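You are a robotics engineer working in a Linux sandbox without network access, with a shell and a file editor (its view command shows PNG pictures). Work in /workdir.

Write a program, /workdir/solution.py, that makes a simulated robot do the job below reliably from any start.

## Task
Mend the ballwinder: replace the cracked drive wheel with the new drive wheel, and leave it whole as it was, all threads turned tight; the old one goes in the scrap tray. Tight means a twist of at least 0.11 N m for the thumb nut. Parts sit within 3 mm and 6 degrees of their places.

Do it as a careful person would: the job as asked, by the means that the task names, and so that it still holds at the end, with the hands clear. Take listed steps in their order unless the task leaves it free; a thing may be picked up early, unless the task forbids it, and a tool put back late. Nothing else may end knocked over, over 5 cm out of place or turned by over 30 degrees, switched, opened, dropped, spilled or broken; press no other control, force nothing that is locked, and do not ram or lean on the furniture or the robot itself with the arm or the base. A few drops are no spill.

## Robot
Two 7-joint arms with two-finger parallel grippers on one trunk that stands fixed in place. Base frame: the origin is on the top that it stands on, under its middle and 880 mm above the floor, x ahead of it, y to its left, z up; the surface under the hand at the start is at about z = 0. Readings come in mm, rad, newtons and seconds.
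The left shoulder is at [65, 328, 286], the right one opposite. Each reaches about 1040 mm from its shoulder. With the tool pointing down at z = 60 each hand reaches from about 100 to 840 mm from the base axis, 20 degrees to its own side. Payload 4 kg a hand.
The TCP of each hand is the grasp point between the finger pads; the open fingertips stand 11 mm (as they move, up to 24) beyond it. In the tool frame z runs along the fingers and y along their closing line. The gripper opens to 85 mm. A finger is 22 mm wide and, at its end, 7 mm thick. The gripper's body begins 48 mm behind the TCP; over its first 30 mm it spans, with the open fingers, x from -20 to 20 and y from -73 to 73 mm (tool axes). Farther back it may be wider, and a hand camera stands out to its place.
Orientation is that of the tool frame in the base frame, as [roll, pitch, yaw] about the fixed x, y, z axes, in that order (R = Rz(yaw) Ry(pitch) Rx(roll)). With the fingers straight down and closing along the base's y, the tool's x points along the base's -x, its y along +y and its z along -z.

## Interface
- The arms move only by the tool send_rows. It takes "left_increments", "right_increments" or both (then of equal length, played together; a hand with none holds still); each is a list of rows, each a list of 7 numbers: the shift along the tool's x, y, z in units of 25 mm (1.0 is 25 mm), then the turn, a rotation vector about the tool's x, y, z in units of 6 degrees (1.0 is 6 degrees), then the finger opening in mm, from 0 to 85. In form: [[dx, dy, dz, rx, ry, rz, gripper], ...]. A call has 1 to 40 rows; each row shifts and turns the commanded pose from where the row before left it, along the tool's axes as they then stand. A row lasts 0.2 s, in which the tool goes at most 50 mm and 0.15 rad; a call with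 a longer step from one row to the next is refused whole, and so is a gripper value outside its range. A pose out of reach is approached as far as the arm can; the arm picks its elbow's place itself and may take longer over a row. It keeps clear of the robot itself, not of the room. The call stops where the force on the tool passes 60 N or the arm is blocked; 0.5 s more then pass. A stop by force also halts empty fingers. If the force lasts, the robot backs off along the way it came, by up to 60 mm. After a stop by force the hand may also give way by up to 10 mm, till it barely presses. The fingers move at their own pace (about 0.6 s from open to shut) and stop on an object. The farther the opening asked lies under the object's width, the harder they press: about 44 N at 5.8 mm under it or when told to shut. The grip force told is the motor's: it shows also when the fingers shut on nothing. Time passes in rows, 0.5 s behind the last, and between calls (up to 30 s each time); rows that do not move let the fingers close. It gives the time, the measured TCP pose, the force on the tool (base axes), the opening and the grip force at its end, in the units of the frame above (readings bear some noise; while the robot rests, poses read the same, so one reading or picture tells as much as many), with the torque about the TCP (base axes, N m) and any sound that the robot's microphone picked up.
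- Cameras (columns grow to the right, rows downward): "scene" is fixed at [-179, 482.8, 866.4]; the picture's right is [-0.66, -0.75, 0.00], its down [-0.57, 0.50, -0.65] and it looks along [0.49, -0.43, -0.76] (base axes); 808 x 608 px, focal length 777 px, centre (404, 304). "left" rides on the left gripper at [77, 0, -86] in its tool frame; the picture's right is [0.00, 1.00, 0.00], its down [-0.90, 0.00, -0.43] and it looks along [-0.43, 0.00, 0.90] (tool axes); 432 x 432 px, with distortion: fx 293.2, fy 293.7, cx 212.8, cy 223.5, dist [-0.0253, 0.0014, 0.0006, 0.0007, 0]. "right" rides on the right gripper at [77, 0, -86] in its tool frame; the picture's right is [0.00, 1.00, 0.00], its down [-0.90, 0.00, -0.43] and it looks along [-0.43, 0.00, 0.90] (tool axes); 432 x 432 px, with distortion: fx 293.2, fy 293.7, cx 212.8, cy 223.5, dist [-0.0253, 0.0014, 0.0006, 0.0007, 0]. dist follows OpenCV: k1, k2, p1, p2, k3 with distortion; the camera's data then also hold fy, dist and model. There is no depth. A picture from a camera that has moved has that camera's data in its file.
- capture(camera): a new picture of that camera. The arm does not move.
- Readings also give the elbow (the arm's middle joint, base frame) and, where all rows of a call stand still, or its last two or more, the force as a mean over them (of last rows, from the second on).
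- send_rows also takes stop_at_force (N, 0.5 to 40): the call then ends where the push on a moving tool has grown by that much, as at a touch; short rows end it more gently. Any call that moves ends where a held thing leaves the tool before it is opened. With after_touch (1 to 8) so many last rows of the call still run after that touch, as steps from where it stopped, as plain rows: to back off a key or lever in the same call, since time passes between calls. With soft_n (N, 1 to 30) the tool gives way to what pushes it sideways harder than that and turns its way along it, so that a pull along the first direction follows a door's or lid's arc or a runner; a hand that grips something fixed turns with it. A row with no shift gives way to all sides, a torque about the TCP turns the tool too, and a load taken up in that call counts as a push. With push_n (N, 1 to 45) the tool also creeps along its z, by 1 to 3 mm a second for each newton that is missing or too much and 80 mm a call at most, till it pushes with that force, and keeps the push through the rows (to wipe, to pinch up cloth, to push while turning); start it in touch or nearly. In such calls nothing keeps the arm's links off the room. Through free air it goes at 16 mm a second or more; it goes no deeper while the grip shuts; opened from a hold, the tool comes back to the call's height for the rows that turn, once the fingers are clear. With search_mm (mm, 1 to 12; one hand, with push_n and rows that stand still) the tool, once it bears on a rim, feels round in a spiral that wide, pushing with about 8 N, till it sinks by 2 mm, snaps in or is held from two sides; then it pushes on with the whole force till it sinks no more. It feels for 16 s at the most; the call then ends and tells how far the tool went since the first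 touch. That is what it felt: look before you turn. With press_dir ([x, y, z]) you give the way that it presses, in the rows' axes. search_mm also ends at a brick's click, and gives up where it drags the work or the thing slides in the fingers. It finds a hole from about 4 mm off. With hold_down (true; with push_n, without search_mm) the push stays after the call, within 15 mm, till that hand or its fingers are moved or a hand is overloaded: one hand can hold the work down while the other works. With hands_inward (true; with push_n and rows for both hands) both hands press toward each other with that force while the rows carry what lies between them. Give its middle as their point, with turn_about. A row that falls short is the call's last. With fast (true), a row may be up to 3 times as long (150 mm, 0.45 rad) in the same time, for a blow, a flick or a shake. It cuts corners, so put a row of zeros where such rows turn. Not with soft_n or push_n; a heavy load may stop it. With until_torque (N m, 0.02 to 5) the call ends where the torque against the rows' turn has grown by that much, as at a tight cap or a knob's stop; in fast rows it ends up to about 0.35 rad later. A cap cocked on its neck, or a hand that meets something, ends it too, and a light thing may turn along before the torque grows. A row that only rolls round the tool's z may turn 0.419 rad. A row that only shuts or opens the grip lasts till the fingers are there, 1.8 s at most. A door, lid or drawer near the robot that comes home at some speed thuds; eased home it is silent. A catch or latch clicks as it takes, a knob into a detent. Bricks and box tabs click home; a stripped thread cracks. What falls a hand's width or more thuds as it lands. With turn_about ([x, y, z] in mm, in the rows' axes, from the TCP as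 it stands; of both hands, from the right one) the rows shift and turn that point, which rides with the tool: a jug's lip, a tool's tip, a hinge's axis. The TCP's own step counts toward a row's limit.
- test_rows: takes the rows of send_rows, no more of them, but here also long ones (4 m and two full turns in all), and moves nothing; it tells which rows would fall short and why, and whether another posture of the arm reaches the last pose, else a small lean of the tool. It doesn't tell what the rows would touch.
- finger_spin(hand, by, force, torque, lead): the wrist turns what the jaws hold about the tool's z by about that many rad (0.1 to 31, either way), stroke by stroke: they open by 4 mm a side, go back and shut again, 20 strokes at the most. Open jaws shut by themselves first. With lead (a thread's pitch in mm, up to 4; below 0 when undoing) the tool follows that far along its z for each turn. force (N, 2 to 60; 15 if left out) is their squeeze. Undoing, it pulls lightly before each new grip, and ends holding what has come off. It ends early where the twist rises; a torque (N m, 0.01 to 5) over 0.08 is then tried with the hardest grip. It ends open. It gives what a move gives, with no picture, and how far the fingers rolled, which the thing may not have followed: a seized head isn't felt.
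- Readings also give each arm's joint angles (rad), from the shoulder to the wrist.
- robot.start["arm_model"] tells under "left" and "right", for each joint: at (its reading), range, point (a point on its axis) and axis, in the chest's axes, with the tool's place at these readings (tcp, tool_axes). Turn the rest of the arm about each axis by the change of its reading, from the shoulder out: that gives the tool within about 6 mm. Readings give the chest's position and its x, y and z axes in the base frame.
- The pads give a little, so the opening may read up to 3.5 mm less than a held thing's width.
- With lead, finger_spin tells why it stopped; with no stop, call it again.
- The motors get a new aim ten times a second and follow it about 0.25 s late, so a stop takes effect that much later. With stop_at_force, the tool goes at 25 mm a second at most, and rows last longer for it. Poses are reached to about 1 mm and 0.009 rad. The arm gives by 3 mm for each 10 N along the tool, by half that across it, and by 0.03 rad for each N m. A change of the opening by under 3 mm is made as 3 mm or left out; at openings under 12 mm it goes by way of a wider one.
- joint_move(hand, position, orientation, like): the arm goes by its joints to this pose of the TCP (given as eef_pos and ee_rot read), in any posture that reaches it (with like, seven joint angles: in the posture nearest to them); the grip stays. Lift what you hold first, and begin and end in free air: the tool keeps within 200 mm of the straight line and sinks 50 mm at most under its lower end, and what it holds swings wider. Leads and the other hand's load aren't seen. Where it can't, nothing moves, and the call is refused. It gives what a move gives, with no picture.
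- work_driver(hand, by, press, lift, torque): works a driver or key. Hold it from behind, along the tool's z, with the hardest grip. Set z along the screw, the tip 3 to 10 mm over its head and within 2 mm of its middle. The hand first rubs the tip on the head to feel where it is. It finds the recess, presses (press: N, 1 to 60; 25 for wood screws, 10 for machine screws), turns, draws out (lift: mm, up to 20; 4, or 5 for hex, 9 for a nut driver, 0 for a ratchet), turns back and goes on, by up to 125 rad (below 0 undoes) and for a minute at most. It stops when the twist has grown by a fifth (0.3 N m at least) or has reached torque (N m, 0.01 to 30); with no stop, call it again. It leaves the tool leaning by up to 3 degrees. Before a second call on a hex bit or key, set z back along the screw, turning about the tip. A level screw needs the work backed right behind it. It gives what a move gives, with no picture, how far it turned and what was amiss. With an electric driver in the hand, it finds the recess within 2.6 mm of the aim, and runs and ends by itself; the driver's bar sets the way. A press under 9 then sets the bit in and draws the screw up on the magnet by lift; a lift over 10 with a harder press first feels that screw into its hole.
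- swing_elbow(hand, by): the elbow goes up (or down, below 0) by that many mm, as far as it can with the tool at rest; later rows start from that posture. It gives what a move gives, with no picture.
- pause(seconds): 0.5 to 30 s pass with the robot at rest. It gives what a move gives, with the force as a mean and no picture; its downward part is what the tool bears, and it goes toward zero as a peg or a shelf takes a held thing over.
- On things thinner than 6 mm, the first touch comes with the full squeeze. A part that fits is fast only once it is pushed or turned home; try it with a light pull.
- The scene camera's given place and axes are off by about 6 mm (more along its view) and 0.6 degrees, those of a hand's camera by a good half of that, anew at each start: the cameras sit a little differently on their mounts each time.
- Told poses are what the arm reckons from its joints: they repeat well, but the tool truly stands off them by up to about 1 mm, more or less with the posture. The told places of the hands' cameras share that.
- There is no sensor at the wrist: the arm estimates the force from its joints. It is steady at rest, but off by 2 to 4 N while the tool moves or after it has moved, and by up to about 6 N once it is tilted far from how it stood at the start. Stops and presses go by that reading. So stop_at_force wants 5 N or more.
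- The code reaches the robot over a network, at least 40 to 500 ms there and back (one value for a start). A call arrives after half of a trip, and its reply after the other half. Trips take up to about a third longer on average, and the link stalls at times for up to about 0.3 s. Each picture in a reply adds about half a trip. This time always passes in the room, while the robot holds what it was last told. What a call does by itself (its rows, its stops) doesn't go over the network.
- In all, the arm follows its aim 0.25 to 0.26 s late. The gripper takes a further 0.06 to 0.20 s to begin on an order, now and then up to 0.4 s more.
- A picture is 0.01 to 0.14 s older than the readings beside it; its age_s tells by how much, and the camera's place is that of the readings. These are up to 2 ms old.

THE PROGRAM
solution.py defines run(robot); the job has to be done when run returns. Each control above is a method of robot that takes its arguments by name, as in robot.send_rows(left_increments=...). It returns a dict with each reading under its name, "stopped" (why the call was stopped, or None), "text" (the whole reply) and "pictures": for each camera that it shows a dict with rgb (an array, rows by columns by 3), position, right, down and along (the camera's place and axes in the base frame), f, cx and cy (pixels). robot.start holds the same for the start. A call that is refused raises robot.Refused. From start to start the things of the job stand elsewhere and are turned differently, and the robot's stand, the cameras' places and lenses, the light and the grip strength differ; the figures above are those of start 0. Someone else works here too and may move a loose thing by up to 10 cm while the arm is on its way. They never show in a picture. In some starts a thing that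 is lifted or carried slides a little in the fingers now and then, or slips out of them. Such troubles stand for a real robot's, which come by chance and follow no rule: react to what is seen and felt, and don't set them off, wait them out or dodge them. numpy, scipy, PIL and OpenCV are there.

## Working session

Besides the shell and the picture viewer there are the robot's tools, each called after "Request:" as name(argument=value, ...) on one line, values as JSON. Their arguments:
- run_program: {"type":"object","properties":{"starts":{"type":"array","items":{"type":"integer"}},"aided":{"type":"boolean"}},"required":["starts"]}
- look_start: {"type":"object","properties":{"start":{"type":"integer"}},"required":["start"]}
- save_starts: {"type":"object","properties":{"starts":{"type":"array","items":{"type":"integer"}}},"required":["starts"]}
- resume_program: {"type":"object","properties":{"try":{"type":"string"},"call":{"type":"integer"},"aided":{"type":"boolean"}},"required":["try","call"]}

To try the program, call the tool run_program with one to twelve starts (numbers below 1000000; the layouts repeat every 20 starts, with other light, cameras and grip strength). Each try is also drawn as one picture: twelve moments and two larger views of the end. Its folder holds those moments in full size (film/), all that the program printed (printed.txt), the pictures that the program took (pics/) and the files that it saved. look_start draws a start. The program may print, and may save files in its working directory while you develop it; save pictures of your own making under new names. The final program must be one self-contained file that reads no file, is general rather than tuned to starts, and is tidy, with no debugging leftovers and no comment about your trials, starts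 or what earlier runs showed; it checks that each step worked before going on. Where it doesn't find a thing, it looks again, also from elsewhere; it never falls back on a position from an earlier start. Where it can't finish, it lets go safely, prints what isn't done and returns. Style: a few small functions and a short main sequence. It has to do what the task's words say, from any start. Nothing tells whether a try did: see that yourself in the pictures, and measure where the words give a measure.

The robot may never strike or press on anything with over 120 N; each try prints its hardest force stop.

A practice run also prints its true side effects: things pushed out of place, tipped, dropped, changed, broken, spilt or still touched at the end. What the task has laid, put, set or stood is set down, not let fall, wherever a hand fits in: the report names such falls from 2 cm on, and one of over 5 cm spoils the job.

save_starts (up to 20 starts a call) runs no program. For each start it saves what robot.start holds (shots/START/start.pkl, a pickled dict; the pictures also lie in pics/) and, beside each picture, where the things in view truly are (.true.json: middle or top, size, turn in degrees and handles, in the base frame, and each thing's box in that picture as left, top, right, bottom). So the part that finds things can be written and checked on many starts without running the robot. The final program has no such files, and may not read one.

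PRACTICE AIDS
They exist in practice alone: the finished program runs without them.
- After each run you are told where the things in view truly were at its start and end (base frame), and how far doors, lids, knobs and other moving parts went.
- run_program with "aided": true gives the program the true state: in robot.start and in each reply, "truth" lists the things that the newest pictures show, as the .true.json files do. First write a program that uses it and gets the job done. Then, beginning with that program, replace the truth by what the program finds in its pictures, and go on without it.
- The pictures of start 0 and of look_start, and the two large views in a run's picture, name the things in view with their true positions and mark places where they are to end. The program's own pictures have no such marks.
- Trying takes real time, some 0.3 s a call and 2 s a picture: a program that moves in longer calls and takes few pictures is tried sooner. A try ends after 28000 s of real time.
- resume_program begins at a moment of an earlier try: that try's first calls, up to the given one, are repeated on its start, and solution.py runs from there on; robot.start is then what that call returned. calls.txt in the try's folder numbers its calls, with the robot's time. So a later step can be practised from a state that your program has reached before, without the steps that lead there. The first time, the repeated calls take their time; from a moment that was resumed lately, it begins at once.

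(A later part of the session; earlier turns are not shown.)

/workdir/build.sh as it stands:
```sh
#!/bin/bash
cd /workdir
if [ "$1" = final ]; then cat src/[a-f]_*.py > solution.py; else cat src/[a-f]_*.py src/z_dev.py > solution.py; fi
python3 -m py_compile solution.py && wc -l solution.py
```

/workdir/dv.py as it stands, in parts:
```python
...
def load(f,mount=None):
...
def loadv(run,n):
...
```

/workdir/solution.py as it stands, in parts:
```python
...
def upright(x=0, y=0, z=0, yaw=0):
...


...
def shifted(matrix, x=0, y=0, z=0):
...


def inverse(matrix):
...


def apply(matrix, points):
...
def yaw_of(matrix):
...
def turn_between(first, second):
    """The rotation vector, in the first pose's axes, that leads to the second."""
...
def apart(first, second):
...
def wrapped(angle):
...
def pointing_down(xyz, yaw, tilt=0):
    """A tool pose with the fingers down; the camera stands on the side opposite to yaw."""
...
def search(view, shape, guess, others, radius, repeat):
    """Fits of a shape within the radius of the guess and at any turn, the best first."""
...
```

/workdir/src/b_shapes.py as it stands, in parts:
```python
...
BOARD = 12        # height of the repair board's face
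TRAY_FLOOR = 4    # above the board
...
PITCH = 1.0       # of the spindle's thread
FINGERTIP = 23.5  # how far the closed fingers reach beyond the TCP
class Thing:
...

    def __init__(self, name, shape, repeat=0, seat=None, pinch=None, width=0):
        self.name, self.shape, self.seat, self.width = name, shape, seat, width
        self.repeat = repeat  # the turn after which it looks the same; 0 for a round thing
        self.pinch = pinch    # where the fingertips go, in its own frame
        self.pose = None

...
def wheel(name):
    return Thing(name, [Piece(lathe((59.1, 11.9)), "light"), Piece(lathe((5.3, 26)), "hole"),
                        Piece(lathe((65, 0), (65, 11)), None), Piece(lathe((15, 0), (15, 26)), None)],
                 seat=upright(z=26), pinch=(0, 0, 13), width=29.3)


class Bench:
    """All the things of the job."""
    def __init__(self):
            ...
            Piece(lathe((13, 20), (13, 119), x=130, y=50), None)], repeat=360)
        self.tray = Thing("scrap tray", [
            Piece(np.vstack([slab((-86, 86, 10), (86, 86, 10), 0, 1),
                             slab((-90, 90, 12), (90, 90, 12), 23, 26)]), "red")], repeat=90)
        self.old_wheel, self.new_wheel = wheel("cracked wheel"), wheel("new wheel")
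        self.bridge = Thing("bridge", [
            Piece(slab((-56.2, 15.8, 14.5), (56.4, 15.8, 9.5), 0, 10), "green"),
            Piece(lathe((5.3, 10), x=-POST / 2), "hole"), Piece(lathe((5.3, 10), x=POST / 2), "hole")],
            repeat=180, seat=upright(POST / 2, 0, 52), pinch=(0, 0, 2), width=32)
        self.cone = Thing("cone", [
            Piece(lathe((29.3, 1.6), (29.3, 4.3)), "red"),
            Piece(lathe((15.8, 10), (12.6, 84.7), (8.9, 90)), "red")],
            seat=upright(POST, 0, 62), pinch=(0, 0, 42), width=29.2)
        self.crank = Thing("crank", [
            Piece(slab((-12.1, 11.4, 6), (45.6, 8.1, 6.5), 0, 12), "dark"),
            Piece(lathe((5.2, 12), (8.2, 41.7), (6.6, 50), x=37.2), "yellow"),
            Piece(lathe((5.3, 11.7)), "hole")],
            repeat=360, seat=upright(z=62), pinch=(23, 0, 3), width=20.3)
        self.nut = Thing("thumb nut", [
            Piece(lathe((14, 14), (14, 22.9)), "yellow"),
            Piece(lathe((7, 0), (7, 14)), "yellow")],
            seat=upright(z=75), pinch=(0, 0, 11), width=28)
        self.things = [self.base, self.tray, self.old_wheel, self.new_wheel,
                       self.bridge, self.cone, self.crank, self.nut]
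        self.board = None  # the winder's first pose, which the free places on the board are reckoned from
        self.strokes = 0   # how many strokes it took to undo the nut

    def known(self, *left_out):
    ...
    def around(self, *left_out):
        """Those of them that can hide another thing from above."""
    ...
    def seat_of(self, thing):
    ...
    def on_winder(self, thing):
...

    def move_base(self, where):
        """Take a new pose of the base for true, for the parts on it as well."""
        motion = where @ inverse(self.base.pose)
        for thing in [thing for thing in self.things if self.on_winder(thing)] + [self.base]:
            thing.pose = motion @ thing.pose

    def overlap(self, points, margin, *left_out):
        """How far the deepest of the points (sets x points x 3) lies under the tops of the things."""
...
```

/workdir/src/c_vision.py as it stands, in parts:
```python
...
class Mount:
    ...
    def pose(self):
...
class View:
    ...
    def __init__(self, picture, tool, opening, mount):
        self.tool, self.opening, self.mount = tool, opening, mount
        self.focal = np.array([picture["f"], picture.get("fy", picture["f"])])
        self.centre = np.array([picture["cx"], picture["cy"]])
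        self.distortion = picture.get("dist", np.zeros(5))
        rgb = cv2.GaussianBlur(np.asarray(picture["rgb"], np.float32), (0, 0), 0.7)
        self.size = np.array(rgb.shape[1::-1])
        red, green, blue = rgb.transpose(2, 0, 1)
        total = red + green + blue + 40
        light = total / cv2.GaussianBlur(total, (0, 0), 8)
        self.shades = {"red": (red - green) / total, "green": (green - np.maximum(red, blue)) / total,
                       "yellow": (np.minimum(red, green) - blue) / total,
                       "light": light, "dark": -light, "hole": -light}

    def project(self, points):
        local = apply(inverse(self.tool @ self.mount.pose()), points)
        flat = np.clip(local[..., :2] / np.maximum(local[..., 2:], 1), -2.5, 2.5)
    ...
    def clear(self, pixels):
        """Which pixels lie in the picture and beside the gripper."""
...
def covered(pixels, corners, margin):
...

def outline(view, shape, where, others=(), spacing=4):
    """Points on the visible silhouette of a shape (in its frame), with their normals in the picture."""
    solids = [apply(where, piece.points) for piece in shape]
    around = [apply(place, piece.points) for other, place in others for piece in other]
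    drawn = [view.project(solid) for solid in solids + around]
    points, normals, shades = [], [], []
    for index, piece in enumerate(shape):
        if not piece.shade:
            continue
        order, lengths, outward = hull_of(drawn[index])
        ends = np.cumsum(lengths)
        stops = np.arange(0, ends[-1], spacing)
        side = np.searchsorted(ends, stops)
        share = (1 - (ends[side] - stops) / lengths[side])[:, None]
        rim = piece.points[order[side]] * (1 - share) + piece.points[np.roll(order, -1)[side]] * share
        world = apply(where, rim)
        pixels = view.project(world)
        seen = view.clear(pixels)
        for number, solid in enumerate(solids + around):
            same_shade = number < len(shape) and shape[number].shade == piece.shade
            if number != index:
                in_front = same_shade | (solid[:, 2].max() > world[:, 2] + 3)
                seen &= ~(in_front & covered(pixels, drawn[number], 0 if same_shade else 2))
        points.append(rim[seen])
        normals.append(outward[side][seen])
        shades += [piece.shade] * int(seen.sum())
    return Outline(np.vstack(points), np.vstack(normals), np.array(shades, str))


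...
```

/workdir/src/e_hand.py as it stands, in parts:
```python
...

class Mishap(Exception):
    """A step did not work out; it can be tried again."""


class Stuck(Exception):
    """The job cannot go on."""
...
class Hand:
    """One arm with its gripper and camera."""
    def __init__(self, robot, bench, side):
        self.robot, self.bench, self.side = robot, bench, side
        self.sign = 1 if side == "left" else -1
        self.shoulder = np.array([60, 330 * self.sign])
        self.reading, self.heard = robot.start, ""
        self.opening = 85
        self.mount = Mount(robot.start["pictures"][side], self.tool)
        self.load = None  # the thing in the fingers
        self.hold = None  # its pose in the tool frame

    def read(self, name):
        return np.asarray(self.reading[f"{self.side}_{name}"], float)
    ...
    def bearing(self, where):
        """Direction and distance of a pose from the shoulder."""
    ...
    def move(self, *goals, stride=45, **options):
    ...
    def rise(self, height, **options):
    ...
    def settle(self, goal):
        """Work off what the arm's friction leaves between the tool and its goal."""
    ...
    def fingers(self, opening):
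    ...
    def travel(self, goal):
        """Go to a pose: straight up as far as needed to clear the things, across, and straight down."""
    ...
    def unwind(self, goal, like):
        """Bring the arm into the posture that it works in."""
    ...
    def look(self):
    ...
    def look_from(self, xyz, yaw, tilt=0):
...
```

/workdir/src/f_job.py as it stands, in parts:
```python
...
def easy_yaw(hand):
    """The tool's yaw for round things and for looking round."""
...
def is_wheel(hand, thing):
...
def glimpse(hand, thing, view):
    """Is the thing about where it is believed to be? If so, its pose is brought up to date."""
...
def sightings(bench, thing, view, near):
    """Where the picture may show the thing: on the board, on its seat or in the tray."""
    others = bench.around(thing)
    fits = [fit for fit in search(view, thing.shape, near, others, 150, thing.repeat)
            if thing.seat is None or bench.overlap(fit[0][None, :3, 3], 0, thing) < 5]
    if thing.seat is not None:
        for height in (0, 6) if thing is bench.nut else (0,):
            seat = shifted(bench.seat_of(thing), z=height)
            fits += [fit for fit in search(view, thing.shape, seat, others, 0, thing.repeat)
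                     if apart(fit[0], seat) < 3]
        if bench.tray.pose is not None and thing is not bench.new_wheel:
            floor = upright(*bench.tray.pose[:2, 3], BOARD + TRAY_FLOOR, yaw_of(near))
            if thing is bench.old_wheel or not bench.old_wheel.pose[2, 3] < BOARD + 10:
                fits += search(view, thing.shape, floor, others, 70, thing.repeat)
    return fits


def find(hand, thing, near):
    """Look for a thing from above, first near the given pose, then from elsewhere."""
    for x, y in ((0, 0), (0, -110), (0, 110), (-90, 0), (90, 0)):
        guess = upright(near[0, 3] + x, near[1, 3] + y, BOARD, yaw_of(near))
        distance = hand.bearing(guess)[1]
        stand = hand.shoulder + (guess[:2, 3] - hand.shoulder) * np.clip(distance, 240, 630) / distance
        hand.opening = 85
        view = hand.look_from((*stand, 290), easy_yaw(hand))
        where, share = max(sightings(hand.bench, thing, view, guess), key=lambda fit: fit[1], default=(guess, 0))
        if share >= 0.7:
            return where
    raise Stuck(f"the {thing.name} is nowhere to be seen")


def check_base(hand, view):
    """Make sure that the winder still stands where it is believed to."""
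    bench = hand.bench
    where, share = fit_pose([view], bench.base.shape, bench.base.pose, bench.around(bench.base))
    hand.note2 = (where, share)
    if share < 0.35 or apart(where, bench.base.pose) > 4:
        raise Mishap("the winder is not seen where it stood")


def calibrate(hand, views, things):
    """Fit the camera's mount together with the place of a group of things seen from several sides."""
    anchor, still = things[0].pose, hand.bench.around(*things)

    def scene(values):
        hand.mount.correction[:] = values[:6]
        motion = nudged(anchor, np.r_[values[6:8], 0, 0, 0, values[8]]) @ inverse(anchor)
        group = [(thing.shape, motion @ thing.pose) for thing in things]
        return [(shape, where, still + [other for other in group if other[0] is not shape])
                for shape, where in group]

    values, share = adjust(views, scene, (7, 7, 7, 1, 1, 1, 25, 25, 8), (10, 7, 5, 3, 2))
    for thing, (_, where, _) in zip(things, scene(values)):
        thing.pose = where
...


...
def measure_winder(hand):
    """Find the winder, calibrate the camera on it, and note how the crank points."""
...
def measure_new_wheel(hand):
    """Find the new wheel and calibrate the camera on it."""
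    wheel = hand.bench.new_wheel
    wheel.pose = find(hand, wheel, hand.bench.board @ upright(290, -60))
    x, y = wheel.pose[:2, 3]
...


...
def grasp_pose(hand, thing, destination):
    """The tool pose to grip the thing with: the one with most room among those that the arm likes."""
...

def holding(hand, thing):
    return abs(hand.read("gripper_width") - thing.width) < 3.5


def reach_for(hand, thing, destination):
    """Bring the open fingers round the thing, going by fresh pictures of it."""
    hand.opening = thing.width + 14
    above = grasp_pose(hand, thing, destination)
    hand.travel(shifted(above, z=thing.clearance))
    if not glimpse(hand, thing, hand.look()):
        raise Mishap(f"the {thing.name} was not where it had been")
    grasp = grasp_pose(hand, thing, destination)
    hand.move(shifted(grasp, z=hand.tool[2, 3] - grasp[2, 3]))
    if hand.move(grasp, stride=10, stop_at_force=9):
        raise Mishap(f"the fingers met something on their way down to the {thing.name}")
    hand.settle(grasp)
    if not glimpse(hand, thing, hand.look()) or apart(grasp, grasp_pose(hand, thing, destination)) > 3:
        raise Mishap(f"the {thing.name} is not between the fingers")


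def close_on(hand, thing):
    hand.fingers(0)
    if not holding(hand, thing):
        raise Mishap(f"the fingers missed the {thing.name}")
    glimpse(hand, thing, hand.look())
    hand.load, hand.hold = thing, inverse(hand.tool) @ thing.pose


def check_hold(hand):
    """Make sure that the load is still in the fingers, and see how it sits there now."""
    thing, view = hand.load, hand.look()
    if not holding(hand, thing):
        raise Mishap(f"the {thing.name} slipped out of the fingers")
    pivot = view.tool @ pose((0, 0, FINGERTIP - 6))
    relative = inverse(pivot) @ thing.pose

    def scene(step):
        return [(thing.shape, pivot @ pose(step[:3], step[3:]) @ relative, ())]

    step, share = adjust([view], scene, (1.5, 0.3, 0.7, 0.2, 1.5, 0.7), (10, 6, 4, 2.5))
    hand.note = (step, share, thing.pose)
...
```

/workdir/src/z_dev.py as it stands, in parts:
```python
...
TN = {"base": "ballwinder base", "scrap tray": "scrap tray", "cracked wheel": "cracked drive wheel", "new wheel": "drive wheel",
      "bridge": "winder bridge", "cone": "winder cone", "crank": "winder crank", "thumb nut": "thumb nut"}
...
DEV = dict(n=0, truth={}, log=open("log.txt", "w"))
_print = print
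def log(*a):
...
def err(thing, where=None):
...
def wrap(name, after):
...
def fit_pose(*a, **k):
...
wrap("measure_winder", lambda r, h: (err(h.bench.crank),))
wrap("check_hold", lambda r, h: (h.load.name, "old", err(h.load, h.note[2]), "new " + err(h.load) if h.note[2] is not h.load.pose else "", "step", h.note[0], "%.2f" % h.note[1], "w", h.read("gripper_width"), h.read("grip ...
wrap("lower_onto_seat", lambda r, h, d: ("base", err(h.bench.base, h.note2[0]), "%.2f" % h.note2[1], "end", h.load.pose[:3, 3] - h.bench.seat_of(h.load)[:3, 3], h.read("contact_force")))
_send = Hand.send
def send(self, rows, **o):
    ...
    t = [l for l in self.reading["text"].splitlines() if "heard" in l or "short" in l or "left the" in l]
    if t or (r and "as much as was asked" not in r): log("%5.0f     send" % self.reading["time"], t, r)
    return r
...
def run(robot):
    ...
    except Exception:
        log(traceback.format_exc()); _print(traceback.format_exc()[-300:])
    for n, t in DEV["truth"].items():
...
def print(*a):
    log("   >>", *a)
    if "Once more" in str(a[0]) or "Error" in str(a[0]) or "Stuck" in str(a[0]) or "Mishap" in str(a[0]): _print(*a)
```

```bash
cd /workdir && cp -r src src_018 && python3 - <<'E'
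s=open('src/c_vision.py').read()
s=s.replace('''                       "light": light, "dark": -light, "hole": -light}
''','''                       "light": light, "dark": -light, "hole": -light}
        steps = np.sqrt(np.abs(cv2.Sobel(np.log(cv2.GaussianBlur(rgb, (0, 0), 0.7) + 15), -1, 0, 1)).sum(axis=2))
        self.shades["crease"] = steps - cv2.blur(steps, (1, 13))
''')
s=s.replace('''def outline(view''','''def likeness(first, second, shape, hold):
    """How well the creases across a thing in the fingers agree in two pictures: near 0 if it has slid."""
    pixels = np.mgrid[0:first.size[0]:2, 0:first.size[1]].reshape(2, -1).T
    inside = [covered(pixels, first.project(apply(first.tool @ hold, piece.points)), 2) for piece in shape]
    pixels = pixels[np.any(inside, axis=0)]
    columns, rows = pixels[first.clear(pixels)].T
    return np.corrcoef(first.shades["crease"][rows, columns], second.shades["crease"][rows, columns])[0, 1]


def outline(view''')
open('src/c_vision.py','w').write(s)

s=open('src/b_shapes.py').read()
s=s.replace('''    def __init__(self, name, shape, repeat=0, seat=None, pinch=None, width=0):
        self.name, self.shape, self.seat, self.width = name, shape, seat, width
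        self.repeat = repeat  # the turn after which it looks the same; 0 for a round thing
        self.pinch = pinch    # where the fingertips go, in its own frame
''','''    def __init__(self, name, shape, repeat=0, seat=None, pinch=None, width=0, berth=None):
        self.name, self.shape, self.seat, self.width = name, shape, seat, width
        self.repeat = repeat  # the turn after which it looks the same; 0 for a round thing
        self.pinch = pinch    # where the fingertips go, in its own frame
        self.berth = berth    # where it is best laid aside, in the board's frame
''')
s=s.replace("seat=upright(z=26), pinch=(0, 0, 13), width=29.3)","seat=upright(z=26), pinch=(0, 0, 13), width=29.3, berth=upright(280, -60))")
s=s.replace("pinch=(0, 0, 2), width=32)","pinch=(0, 0, 2), width=32, berth=upright(90, -145))")
s=s.replace("pinch=(0, 0, 42), width=29.2)","pinch=(0, 0, 42), width=29.2, berth=upright(-148, -145))")
s=s.replace("pinch=(23, 0, 3), width=20.3)","pinch=(23, 0, 3), width=20.3, berth=upright(0, -145, 0, 180))")
s=s.replace("pinch=(0, 0, 11), width=28)","pinch=(0, 0, 11), width=28, berth=upright(-83, -145))")
s=s.replace('''        self.strokes = 0   # how many strokes it took to undo the nut
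''','')
s=s.replace('''    def move_base(self''','''    def laid_aside(self, thing):
        """Does it stand on the board, or, the cracked wheel, in the tray?"""
        if thing is self.old_wheel:
            return self.tray.pose is not None and apart(thing.pose, self.tray.pose) < 30
        return thing.pose[2, 3] < BOARD + 1

    def free_place(self, thing):
        """The free place on the board that is nearest to the thing's berth."""
        steps = sorted(((x, y, 0) for x in range(-150, 151, 15) for y in (0, 25)), key=np.linalg.norm)
        places = [self.board @ shifted(thing.berth, *step) for step in steps]
        body = np.vstack([piece.points for piece in thing.shape])
        overlaps = self.overlap(np.array([apply(place, body) for place in places]), 14, thing)
        return places[int(np.argmin(np.maximum(overlaps, 1)))]

    def move_base(self''')
open('src/b_shapes.py','w').write(s)

s=open('src/e_hand.py').read()
s=s.replace('''        self.hold = None  # its pose in the tool frame
''','''        self.hold = None  # its pose in the tool frame
        self.first_view = None  # the picture of it as it was gripped
''')
open('src/e_hand.py','w').write(s)

s=open('src/f_job.py').read()
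a=s.index('def find(hand'); b=s.index('def calibrate')
s=s[:a]+'''def find(hand, thing, near):
    """Look for a thing from above, first near the given pose, then from elsewhere."""
    for x, y in ((0, 0), (0, -110), (0, 110), (-90, 0), (90, 0)):
        guess = upright(near[0, 3] + x, near[1, 3] + y, BOARD, yaw_of(near))
        distance = hand.bearing(guess)[1]
        stand = hand.shoulder + (guess[:2, 3] - hand.shoulder) * np.clip(distance, 240, 630) / distance
        hand.opening = 0 if hand.load else 85
        view = hand.look_from((*stand, 290), easy_yaw(hand))
        where, share = max(sightings(hand.bench, thing, view, guess), key=lambda fit: fit[1], default=(guess, 0))
        if share >= 0.7:
            return where
    raise Stuck(f"the {thing.name} is nowhere to be seen")


def base_stands(bench, view):
    """Does the winder still stand where it is believed to?"""
    where, share = fit_pose([view], bench.base.shape, bench.base.pose, bench.around(bench.base))
    return share >= 0.35 and apart(where, bench.base.pose) < 4


def check_base(bench, view):
    if not base_stands(bench, view):
        raise Mishap("the winder is not seen where it stood")


'''+s[b:]
a=s.index('def holding(')
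s=s[:a]+'''def holding(hand, thing):
    return abs(hand.read("gripper_width") - thing.width) < 3.5


def reach_for(hand, thing, destination):
    """Bring the open fingers round the thing, going by fresh pictures of it."""
    hand.opening = thing.width + 14
    above = grasp_pose(hand, thing, destination)
    hand.travel(shifted(above, z=thing.clearance))
    if not glimpse(hand, thing, hand.look()):
        raise Mishap(f"the {thing.name} was not where it had been")
    aimed, grasp = thing.pose, grasp_pose(hand, thing, destination)
    hand.move(shifted(grasp, z=hand.tool[2, 3] - grasp[2, 3]))
    if hand.move(grasp, stride=10, stop_at_force=9):
        raise Mishap(f"the fingers met something on their way down to the {thing.name}")
    hand.settle(grasp)
    if not glimpse(hand, thing, hand.look()) or apart(aimed, thing.pose) > 3:
        raise Mishap(f"the {thing.name} is not between the fingers")


def take_hold(hand, thing):
    """Note how the gripped thing sits in the fingers, which have centred it."""
    if not holding(hand, thing):
        raise Mishap(f"the fingers missed the {thing.name}")
    hold = inverse(hand.tool) @ thing.pose
    hand.load, hand.hold = thing, shifted(hold, y=-apply(hold, thing.pinch)[1])
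    hand.first_view = hand.look()


def check_grip(hand):
    if not holding(hand, hand.load):
        raise Mishap(f"the {hand.load.name} slipped out of the fingers")


def draw_up(hand):
    """Draw the load straight up: off the spindle or the post, or clear of the board."""
    bench, thing = hand.bench, hand.load
    height = max(BOARD + 100 - thing.pose[2, 3], 0) if bench.on_winder(thing) else 20
    if hand.rise(height, stride=5, stop_at_force=22 if thing is bench.cone else 14):
        raise Mishap(f"the {thing.name} did not come up with the fingers")
    check_grip(hand)


def pick_up(hand, thing, destination):
    if thing is hand.bench.nut and hand.bench.on_winder(thing):
        undo_nut(hand)
    else:
        reach_for(hand, thing, destination)
        hand.fingers(0)
    take_hold(hand, thing)
    draw_up(hand)


def tool_for(hand, where):
    """The tool pose that puts the load there. A round thing gets the turn that suits the arm."""
    thing, tool = hand.load, where @ inverse(hand.hold)
    wanted = hand.bearing(where)[0] + hand.sign * 45 if is_wheel(hand, thing) else easy_yaw(hand)
    turn = 0 if thing.repeat else wrapped(wanted + 180 - yaw_of(tool))
    return where @ upright(yaw=turn) @ inverse(hand.hold)


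def release(hand, where):
    """Open the fingers, draw them up, and see that the thing has stayed there."""
    thing, hand.load = hand.load, None
    thing.pose = upright(*where[:3, 3], yaw_of(thing.pose))
    hand.fingers(thing.width + 14)
    hand.rise(thing.clearance)
    if not glimpse(hand, thing, hand.look()):
        raise Mishap(f"the {thing.name} is not seen where it was let go")


def set_aside(hand):
    """Set the load down: the cracked wheel in the tray, any other part on a free place of the board."""
    bench, thing = hand.bench, hand.load
    if thing is bench.old_wheel:
        hand.travel(tool_for(hand, shifted(bench.tray.pose, z=40)))
        if not glimpse(hand, bench.tray, hand.look()):
            bench.tray.pose = find(hand, bench.tray, bench.tray.pose)
    where = shifted(bench.tray.pose, z=TRAY_FLOOR) if thing is bench.old_wheel else bench.free_place(thing)
    hand.travel(tool_for(hand, shifted(where, z=28)))
    touched = hand.move(tool_for(hand, shifted(where, z=-6)), stride=5, stop_at_force=6)
    check_grip(hand)
    if not touched or thing.pose[2, 3] > where[2, 3] + (22 if thing is bench.crank else 14):
        raise Mishap(f"the {thing.name} did not come to stand where it should")
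    release(hand, where)


def lower_onto_seat(hand, depth):
    """Thread the load over the spindle or the post, down to the given height above its seat."""
    bench, thing = hand.bench, hand.load
    seat = bench.seat_of(thing)
    hand.travel(tool_for(hand, shifted(seat, z=100 - thing.seat[2, 3])))
    view = hand.look()
    check_grip(hand)
    if likeness(hand.first_view, view, thing.shape, hand.hold) < 0.3:
        raise Mishap(f"the {thing.name} has slid in the fingers")
    check_base(bench, view)
    above = tool_for(hand, shifted(seat, z=94 - thing.seat[2, 3]))
    hand.move(above)
    hand.settle(above)
    hand.rise(seat[2, 3] + depth - 5 - thing.pose[2, 3], stride=5, stop_at_force=7)
    check_grip(hand)
    if thing.pose[2, 3] > seat[2, 3] + depth + 2.5:
        hand.send([STILL] * 5, push_n=10, search_mm=4, press_dir=(-hand.tool[2, :3]).tolist())
    if thing.pose[2, 3] > seat[2, 3] + depth + 2.5:
        raise Mishap(f"the {thing.name} does not go down onto its seat")


def seated(bench, thing):
    seat = bench.seat_of(thing)
    turned = abs(wrapped(yaw_of(thing.pose) - yaw_of(seat))) if thing is bench.crank else 0
    return apart(thing.pose, seat) < 2.5 and turned < 4


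def mount(hand, thing):
    """Put a part on its seat; the cone is pressed home."""
    bench = hand.bench
    pick_up(hand, thing, bench.seat_of(thing))
    hand.heard = ""
    lower_onto_seat(hand, 1.5 if thing is bench.cone else 0)
    if thing is bench.cone:
        hand.send([STILL] * 12, push_n=32)
        hand.rise(3)
        if "snap" not in hand.heard:
            raise Mishap("the cone did not snap home")
    release(hand, bench.seat_of(thing))
    if not seated(bench, thing):
        raise Mishap(f"the {thing.name} does not sit as it should")


def take_off(hand, thing):
    """Take a part off the winder and lay it aside."""
    bench = hand.bench
    if thing is bench.old_wheel and bench.tray.pose is None:
        bench.tray.pose = find(hand, bench.tray, bench.board @ upright(-280, -100))
    if not bench.laid_aside(thing):
        pick_up(hand, thing, bench.tray.pose if thing is bench.old_wheel else bench.free_place(thing))
        set_aside(hand)


# ---------------------------------------------------------------- the thumb nut

STROKE = 96     # the fingers swing this far between the crank's knob and the cone
THREAD = 6.3    # how high above its seat the nut leaves the thread
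NUT_GAP = 36    # the opening in which the fingers swing back round the nut
TIGHT = 0.17    # N m: the twist that is asked for, and a margin for the noise of its reading


def roll(angle, opening, step=24):
    """Rows that turn the tool about its own axis; above 0 they tighten. Shut fingers follow the thread."""
    count = int(np.ceil(abs(angle) / step))
    advance = 0 if opening else angle / 360 * PITCH
    return [[0, 0, advance / count / 25, 0, 0, angle / count / 6, opening]] * count


def stroke_start(bench, way, height):
    """The tool pose round the nut from which a stroke begins; way is 1 to tighten and -1 to undo."""
    behind = yaw_of(bench.base.pose) + 180
    middle = behind + wrapped(yaw_of(bench.seat_of(bench.crank)) - behind) / 2
    x, y, z = apply(bench.seat_of(bench.nut), bench.nut.pinch)
    return pointing_down((x, y, z + np.clip(height, 0, THREAD) + FINGERTIP), middle + way * STROKE / 2)


def undo_nut(hand):
    """Unscrew the nut until it follows a light pull; it ends in the fingers."""
    bench, nut = hand.bench, hand.bench.nut
    stroke = [STILL] + roll(-STROKE, 0) + [STILL[:6] + [NUT_GAP]] + roll(STROKE, NUT_GAP)
    height = nut.pose[2, 3] - bench.seat_of(nut)[2, 3]
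    start, hand.opening = stroke_start(bench, -1, height), NUT_GAP
    hand.travel(shifted(start, z=45))
    check_base(bench, hand.look())
    if hand.move(start, stride=10, stop_at_force=9):
        raise Mishap("the fingers met something on their way down to the thumb nut")
    for _ in range(12):
        hand.settle(start)
        hand.send(stroke * 4)
        height += 4 * STROKE / 360 * PITCH
        start = stroke_start(bench, -1, height)
        hand.fingers(0)
        if not holding(hand, nut):
            raise Mishap("the fingers missed the thumb nut")
        before = hand.tool[2, 3]
        hand.rise(5, stride=2)
        if hand.tool[2, 3] - before > 2.2:
            nut.pose = shifted(bench.seat_of(nut), z=THREAD + hand.tool[2, 3] - before)
            return
        hand.send([[0, 0, 5 / 25, 0, 0, 0, 0]])
        hand.fingers(NUT_GAP)
    raise Stuck("the thumb nut does not come off")


def mean_torque(hand, opening):
    """The mean torque on the tool over a few small steps of tightening; then the fingers go back, open."""
    hand.fingers(opening)
    readings = []
    for _ in range(12):
        hand.send(roll(3, opening))
        readings.append(hand.read("ft_torque")[2])
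    hand.fingers(NUT_GAP)
    hand.send(roll(-36, NUT_GAP, 3))
    return np.mean(readings[2:])


def screw_down(hand):
    """Turn the nut, stroke by stroke, until it resists; returns how far it has gone down by then."""
    hand.fingers(NUT_GAP)
    hand.move(stroke_start(hand.bench, 1, THREAD))
    for strokes in range(1, 40):
        depth = strokes * STROKE / 360 * PITCH
        hand.settle(stroke_start(hand.bench, 1, THREAD - depth))
        hand.fingers(0)
        start = hand.tool
        stopped = hand.send(roll(STROKE, 0), until_torque=0.3)
        hand.fingers(NUT_GAP)
        hand.send(roll(turn_between(hand.tool, start)[2] - 0.01, NUT_GAP, 24))
        if stopped or (depth > THREAD + 0.7 and strokes % 3 == 0):
            if mean_torque(hand, 0) - mean_torque(hand, NUT_GAP) > TIGHT:
                return depth
    raise Mishap("the thumb nut does not get tight")


def fit_nut(hand, nut):
    """Set the nut on the end of the thread and screw it tight."""
    bench = hand.bench
    pick_up(hand, nut, bench.seat_of(nut))
    lower_onto_seat(hand, THREAD)
    hand.load = None
    if screw_down(hand) < THREAD - 1.5:
        raise Mishap("the thumb nut binds before it is down")
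    nut.pose = bench.seat_of(nut)
    hand.rise(nut.clearance)


# ---------------------------------------------------------------- the job

def empty_hand(hand):
    """Set down what is still held; else open the fingers and draw them up."""
    if hand.load and holding(hand, hand.load):
        draw_up(hand)
        set_aside(hand)
    else:
        hand.load = None
        hand.fingers(max(hand.opening, 42))
        hand.rise(max(0, 150 - hand.tool[2, 3]), stride=20)


def take_stock(hand, thing):
    """Find the winder and the thing anew."""
    bench = hand.bench
    thing.pose, last_seen = None, thing.pose
    try:
        where = find(hand, bench.base, bench.base.pose)
        if apart(where, bench.base.pose) > 2.5:
            bench.move_base(where)
        last_seen = find(hand, thing, last_seen)
    finally:
        thing.pose = last_seen


def persist(step, hand, thing):
    """Carry out a step on a thing; after a mishap find the thing anew and begin the step again."""
    for attempt in range(8):
        try:
            if attempt:
                empty_hand(hand)
                take_stock(hand, thing)
            return step(hand, thing)
        except Mishap as mishap:
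            print(f"Once more: {mishap}.")
    raise Stuck(f"the {thing.name} could not be handled")


def run(robot):
    bench = Bench()
    left, right = Hand(robot, bench, "left"), Hand(robot, bench, "right")
    left.unwind(pointing_down((340, 450, 330), 70, 20), [-0.4, 0.2, 0, 1.6, 0, 1.3, 2.2])
    right.unwind(pointing_down((280, 0, 340), -90, 25), [1.0, 0.3, 0, 1.5, 0, 1.3, 0.6])
    measure_winder(right)
    for thing in (bench.nut, bench.crank, bench.cone, bench.bridge, bench.old_wheel):
        persist(take_off, right, thing)
    right.travel(pointing_down((350, -330, 300), -90))
    measure_new_wheel(left)
    persist(mount, left, bench.new_wheel)
    left.travel(pointing_down((340, 450, 330), 70))
    for thing in (bench.bridge, bench.cone, bench.crank):
        persist(mount, right, thing)
    persist(fit_nut, right, bench.nut)
    right.look()
    right.travel(shifted(right.tool, z=80))
    right.look()
'''
s=s.replace('''    others = bench.around(thing)
    fits = [fit for fit in search(view, thing.shape, near, others, 150, thing.repeat)
''','''    others = bench.around(thing)
    if thing is bench.base:
        return search(view, thing.shape, near, [], 100, 24)
    fits = [fit for fit in search(view, thing.shape, near, others, 150, thing.repeat)
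''')
s=s.replace("hand.bench.board @ upright(290, -60)","hand.bench.board @ wheel.berth")
open('src/f_job.py','w').write(s)
s=open('src/e_hand.py').read()
s=s.replace('''class Mishap(''','''STILL = [0, 0, 0, 0, 0, 0, 0]  # a row in which the tool rests and the fingers are shut


class Mishap(''')
open('src/e_hand.py','w').write(s)

s=open('src/z_dev.py').read()
a=s.index('wrap("check_hold"'); b=s.index('_send = Hand.send')
s=s[:a]+'''wrap("take_hold", lambda r, h, t: (t.name, err(t, h.tool @ h.hold), "w", h.read("gripper_width"), h.read("gripper_force")))
wrap("lower_onto_seat", lambda r, h, d: ("base", err(h.bench.base), "end", h.load.pose[:3, 3] - h.bench.seat_of(h.load)[:3, 3], h.read("contact_force")))
wrap("mean_torque", lambda r, h, o: (o, "%.2f" % r))
wrap("screw_down", lambda r, h: ("%.2f" % r, h.read("joint angles")))
_likeness = likeness
def likeness(a, b, shape, hold):
    r = _likeness(a, b, shape, hold)
    t = [t for t in DEV["bench"].things if t.shape is shape][0]
    log("      v%03d likeness %.2f" % (DEV["n"], r), t.name, err(t)); return r
_init = Bench.__init__
def init(self): _init(self); DEV["bench"] = self
Bench.__init__ = init
_empty = empty_hand
def empty_hand(h):
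    h.look(); t = DEV["thing"]; tr = DEV["truth"].get(TN[t.name])
    log("   !!", t.name, "believed", t.pose[:3, 3], "tool", h.tool[:3, 3], "w", h.read("gripper_width"), "true", tr and (tr["centre"], tr["yaw"], tr["tilt"], tr["foot_top_z"]))
    _empty(h)
_persist = persist
def persist(step, h, t):
    DEV["thing"] = t; return _persist(step, h, t)
'''+s[b:]
s=s.replace('''    if t or (r and "as much as was asked" not in r): log("%5.0f     send" % self.reading["time"], t, r)''',
'''    if t or (r and "as much as was asked" not in r): log("%5.0f     send" % self.reading["time"], t, r and r[:110], self.load and self.load.pose[:3, 3])''')
s=s.replace('''    if "Once more" in str(a[0]) or''','''    if "Once more" in str(a[0]) or "Not done" in str(a[0]) or''')
s=s.replace("_print(traceback.format_exc()[-300:])","_print(traceback.format_exc().splitlines()[-1])")
open('src/z_dev.py','w').write(s)
E
./build.sh; python3 -m pyflakes solution.py 2>/dev/null | head; python3 - <<'E'
import os; os.chdir('/workdir')
from dv import *
for r,a,b,name in [('018_start0',58,60,'crank'),('018_start14',58,60,'crank'),('018_start14',64,66,'nut'),('018_start14',72,74,'nut'),('018_start14',46,48,'bridge'),('018_start14',40,42,'new_wheel')]:
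    A,B=loadv(r,a),loadv(r,b); t=getattr(A.bench,name); t0=time.time()
    print(name,likeness(A,B,t.shape,inverse(A.tool)@t.pose),time.time()-t0)
v=loadv('018_start1',26); b=v.bench; b.board=b.base.pose
for t in (b.nut,b.crank,b.cone,b.bridge,b.new_wheel): print(t.name,(inverse(b.board)@b.free_place(t))[:3,3])
for r,n in (('018_start1',2),('018_start1',3),('018_start7',3),('018_start14',4),('018_start14',75)):
    v=loadv(r,n); b=v.bench; t0=time.time(); w,s=search(v,b.base.shape,shifted(b.base.pose,50,-60),[],100,24)[0]; print(r,n,apart(w,b.base.pose),s,time.time()-t0)
E
```

```text
1087 solution.py
crank -0.0620159125743339 0.08446168899536133
crank 0.5759187982313572 0.04822826385498047
nut -0.38940283667567516 0.031032800674438477
nut 0.7774894404937733 0.039055824279785156
bridge 0.5265544419709808 0.0503535270690918
new_wheel 0.8521084132692832 0.1570279598236084
thumb nut [ -83. -145.    0.]
crank [   0. -145.    0.]
cone [-148. -145.    0.]
bridge [  90. -145.    0.]
new wheel [280. -60.   0.]
018_start1 2 5.507320900717828 0.8617021276595744 0.9410679340362549
018_start1 3 1.028546861927732 0.9722222222222222 0.910729169845581
018_start7 3 1.2715436672821885 0.7638888888888888 0.8946042060852051
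018_start14 4 1.5861170782262821 0.8743455497382199 0.8577272891998291
018_start14 75 0.3916412041947438 0.9624060150375939 0.8407890796661377
```

```bash
cd /workdir && python3 - <<'E'
s=open('src/f_job.py').read()
s=s.replace("hand.send(roll(turn_between(hand.tool, start)[2] - 0.01, NUT_GAP, 24))","hand.send(roll(turn_between(hand.tool, start)[2] if stopped else -STROKE, NUT_GAP))")
open('src/f_job.py','w').write(s)
E
./build.sh; cat > chk.py <<'E'
import ast,builtins,sys
t=ast.parse(open('/workdir/solution.py').read())
d=set(dir(builtins))
for n in ast.walk(t):
    if isinstance(n,(ast.FunctionDef,ast.ClassDef)): d.add(n.name)
    if isinstance(n,ast.arg): d.add(n.arg)
    if isinstance(n,ast.Name) and not isinstance(n.ctx,ast.Load): d.add(n.id)
    if isinstance(n,ast.alias): d.add((n.asname or n.name).split('.')[0])
    if isinstance(n,ast.ExceptHandler) and n.name: d.add(n.name)
print('undefined',{n.id for n in ast.walk(t) if isinstance(n,ast.Name) and n.id not in d})
used={n.id for n in ast.walk(t) if isinstance(n,ast.Name) and isinstance(n.ctx,ast.Load)}|{n.attr for n in ast.walk(t) if isinstance(n,ast.Attribute)}
print('unused',[n.name for n in ast.walk(t) if isinstance(n,ast.FunctionDef) and n.name not in used])
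import runpy,os; os.chdir('/tmp'); runpy.run_path('/workdir/solution.py')
E
python3 chk.py
```

```text
1087 solution.py
undefined set()
unused ['tilt_of']
```

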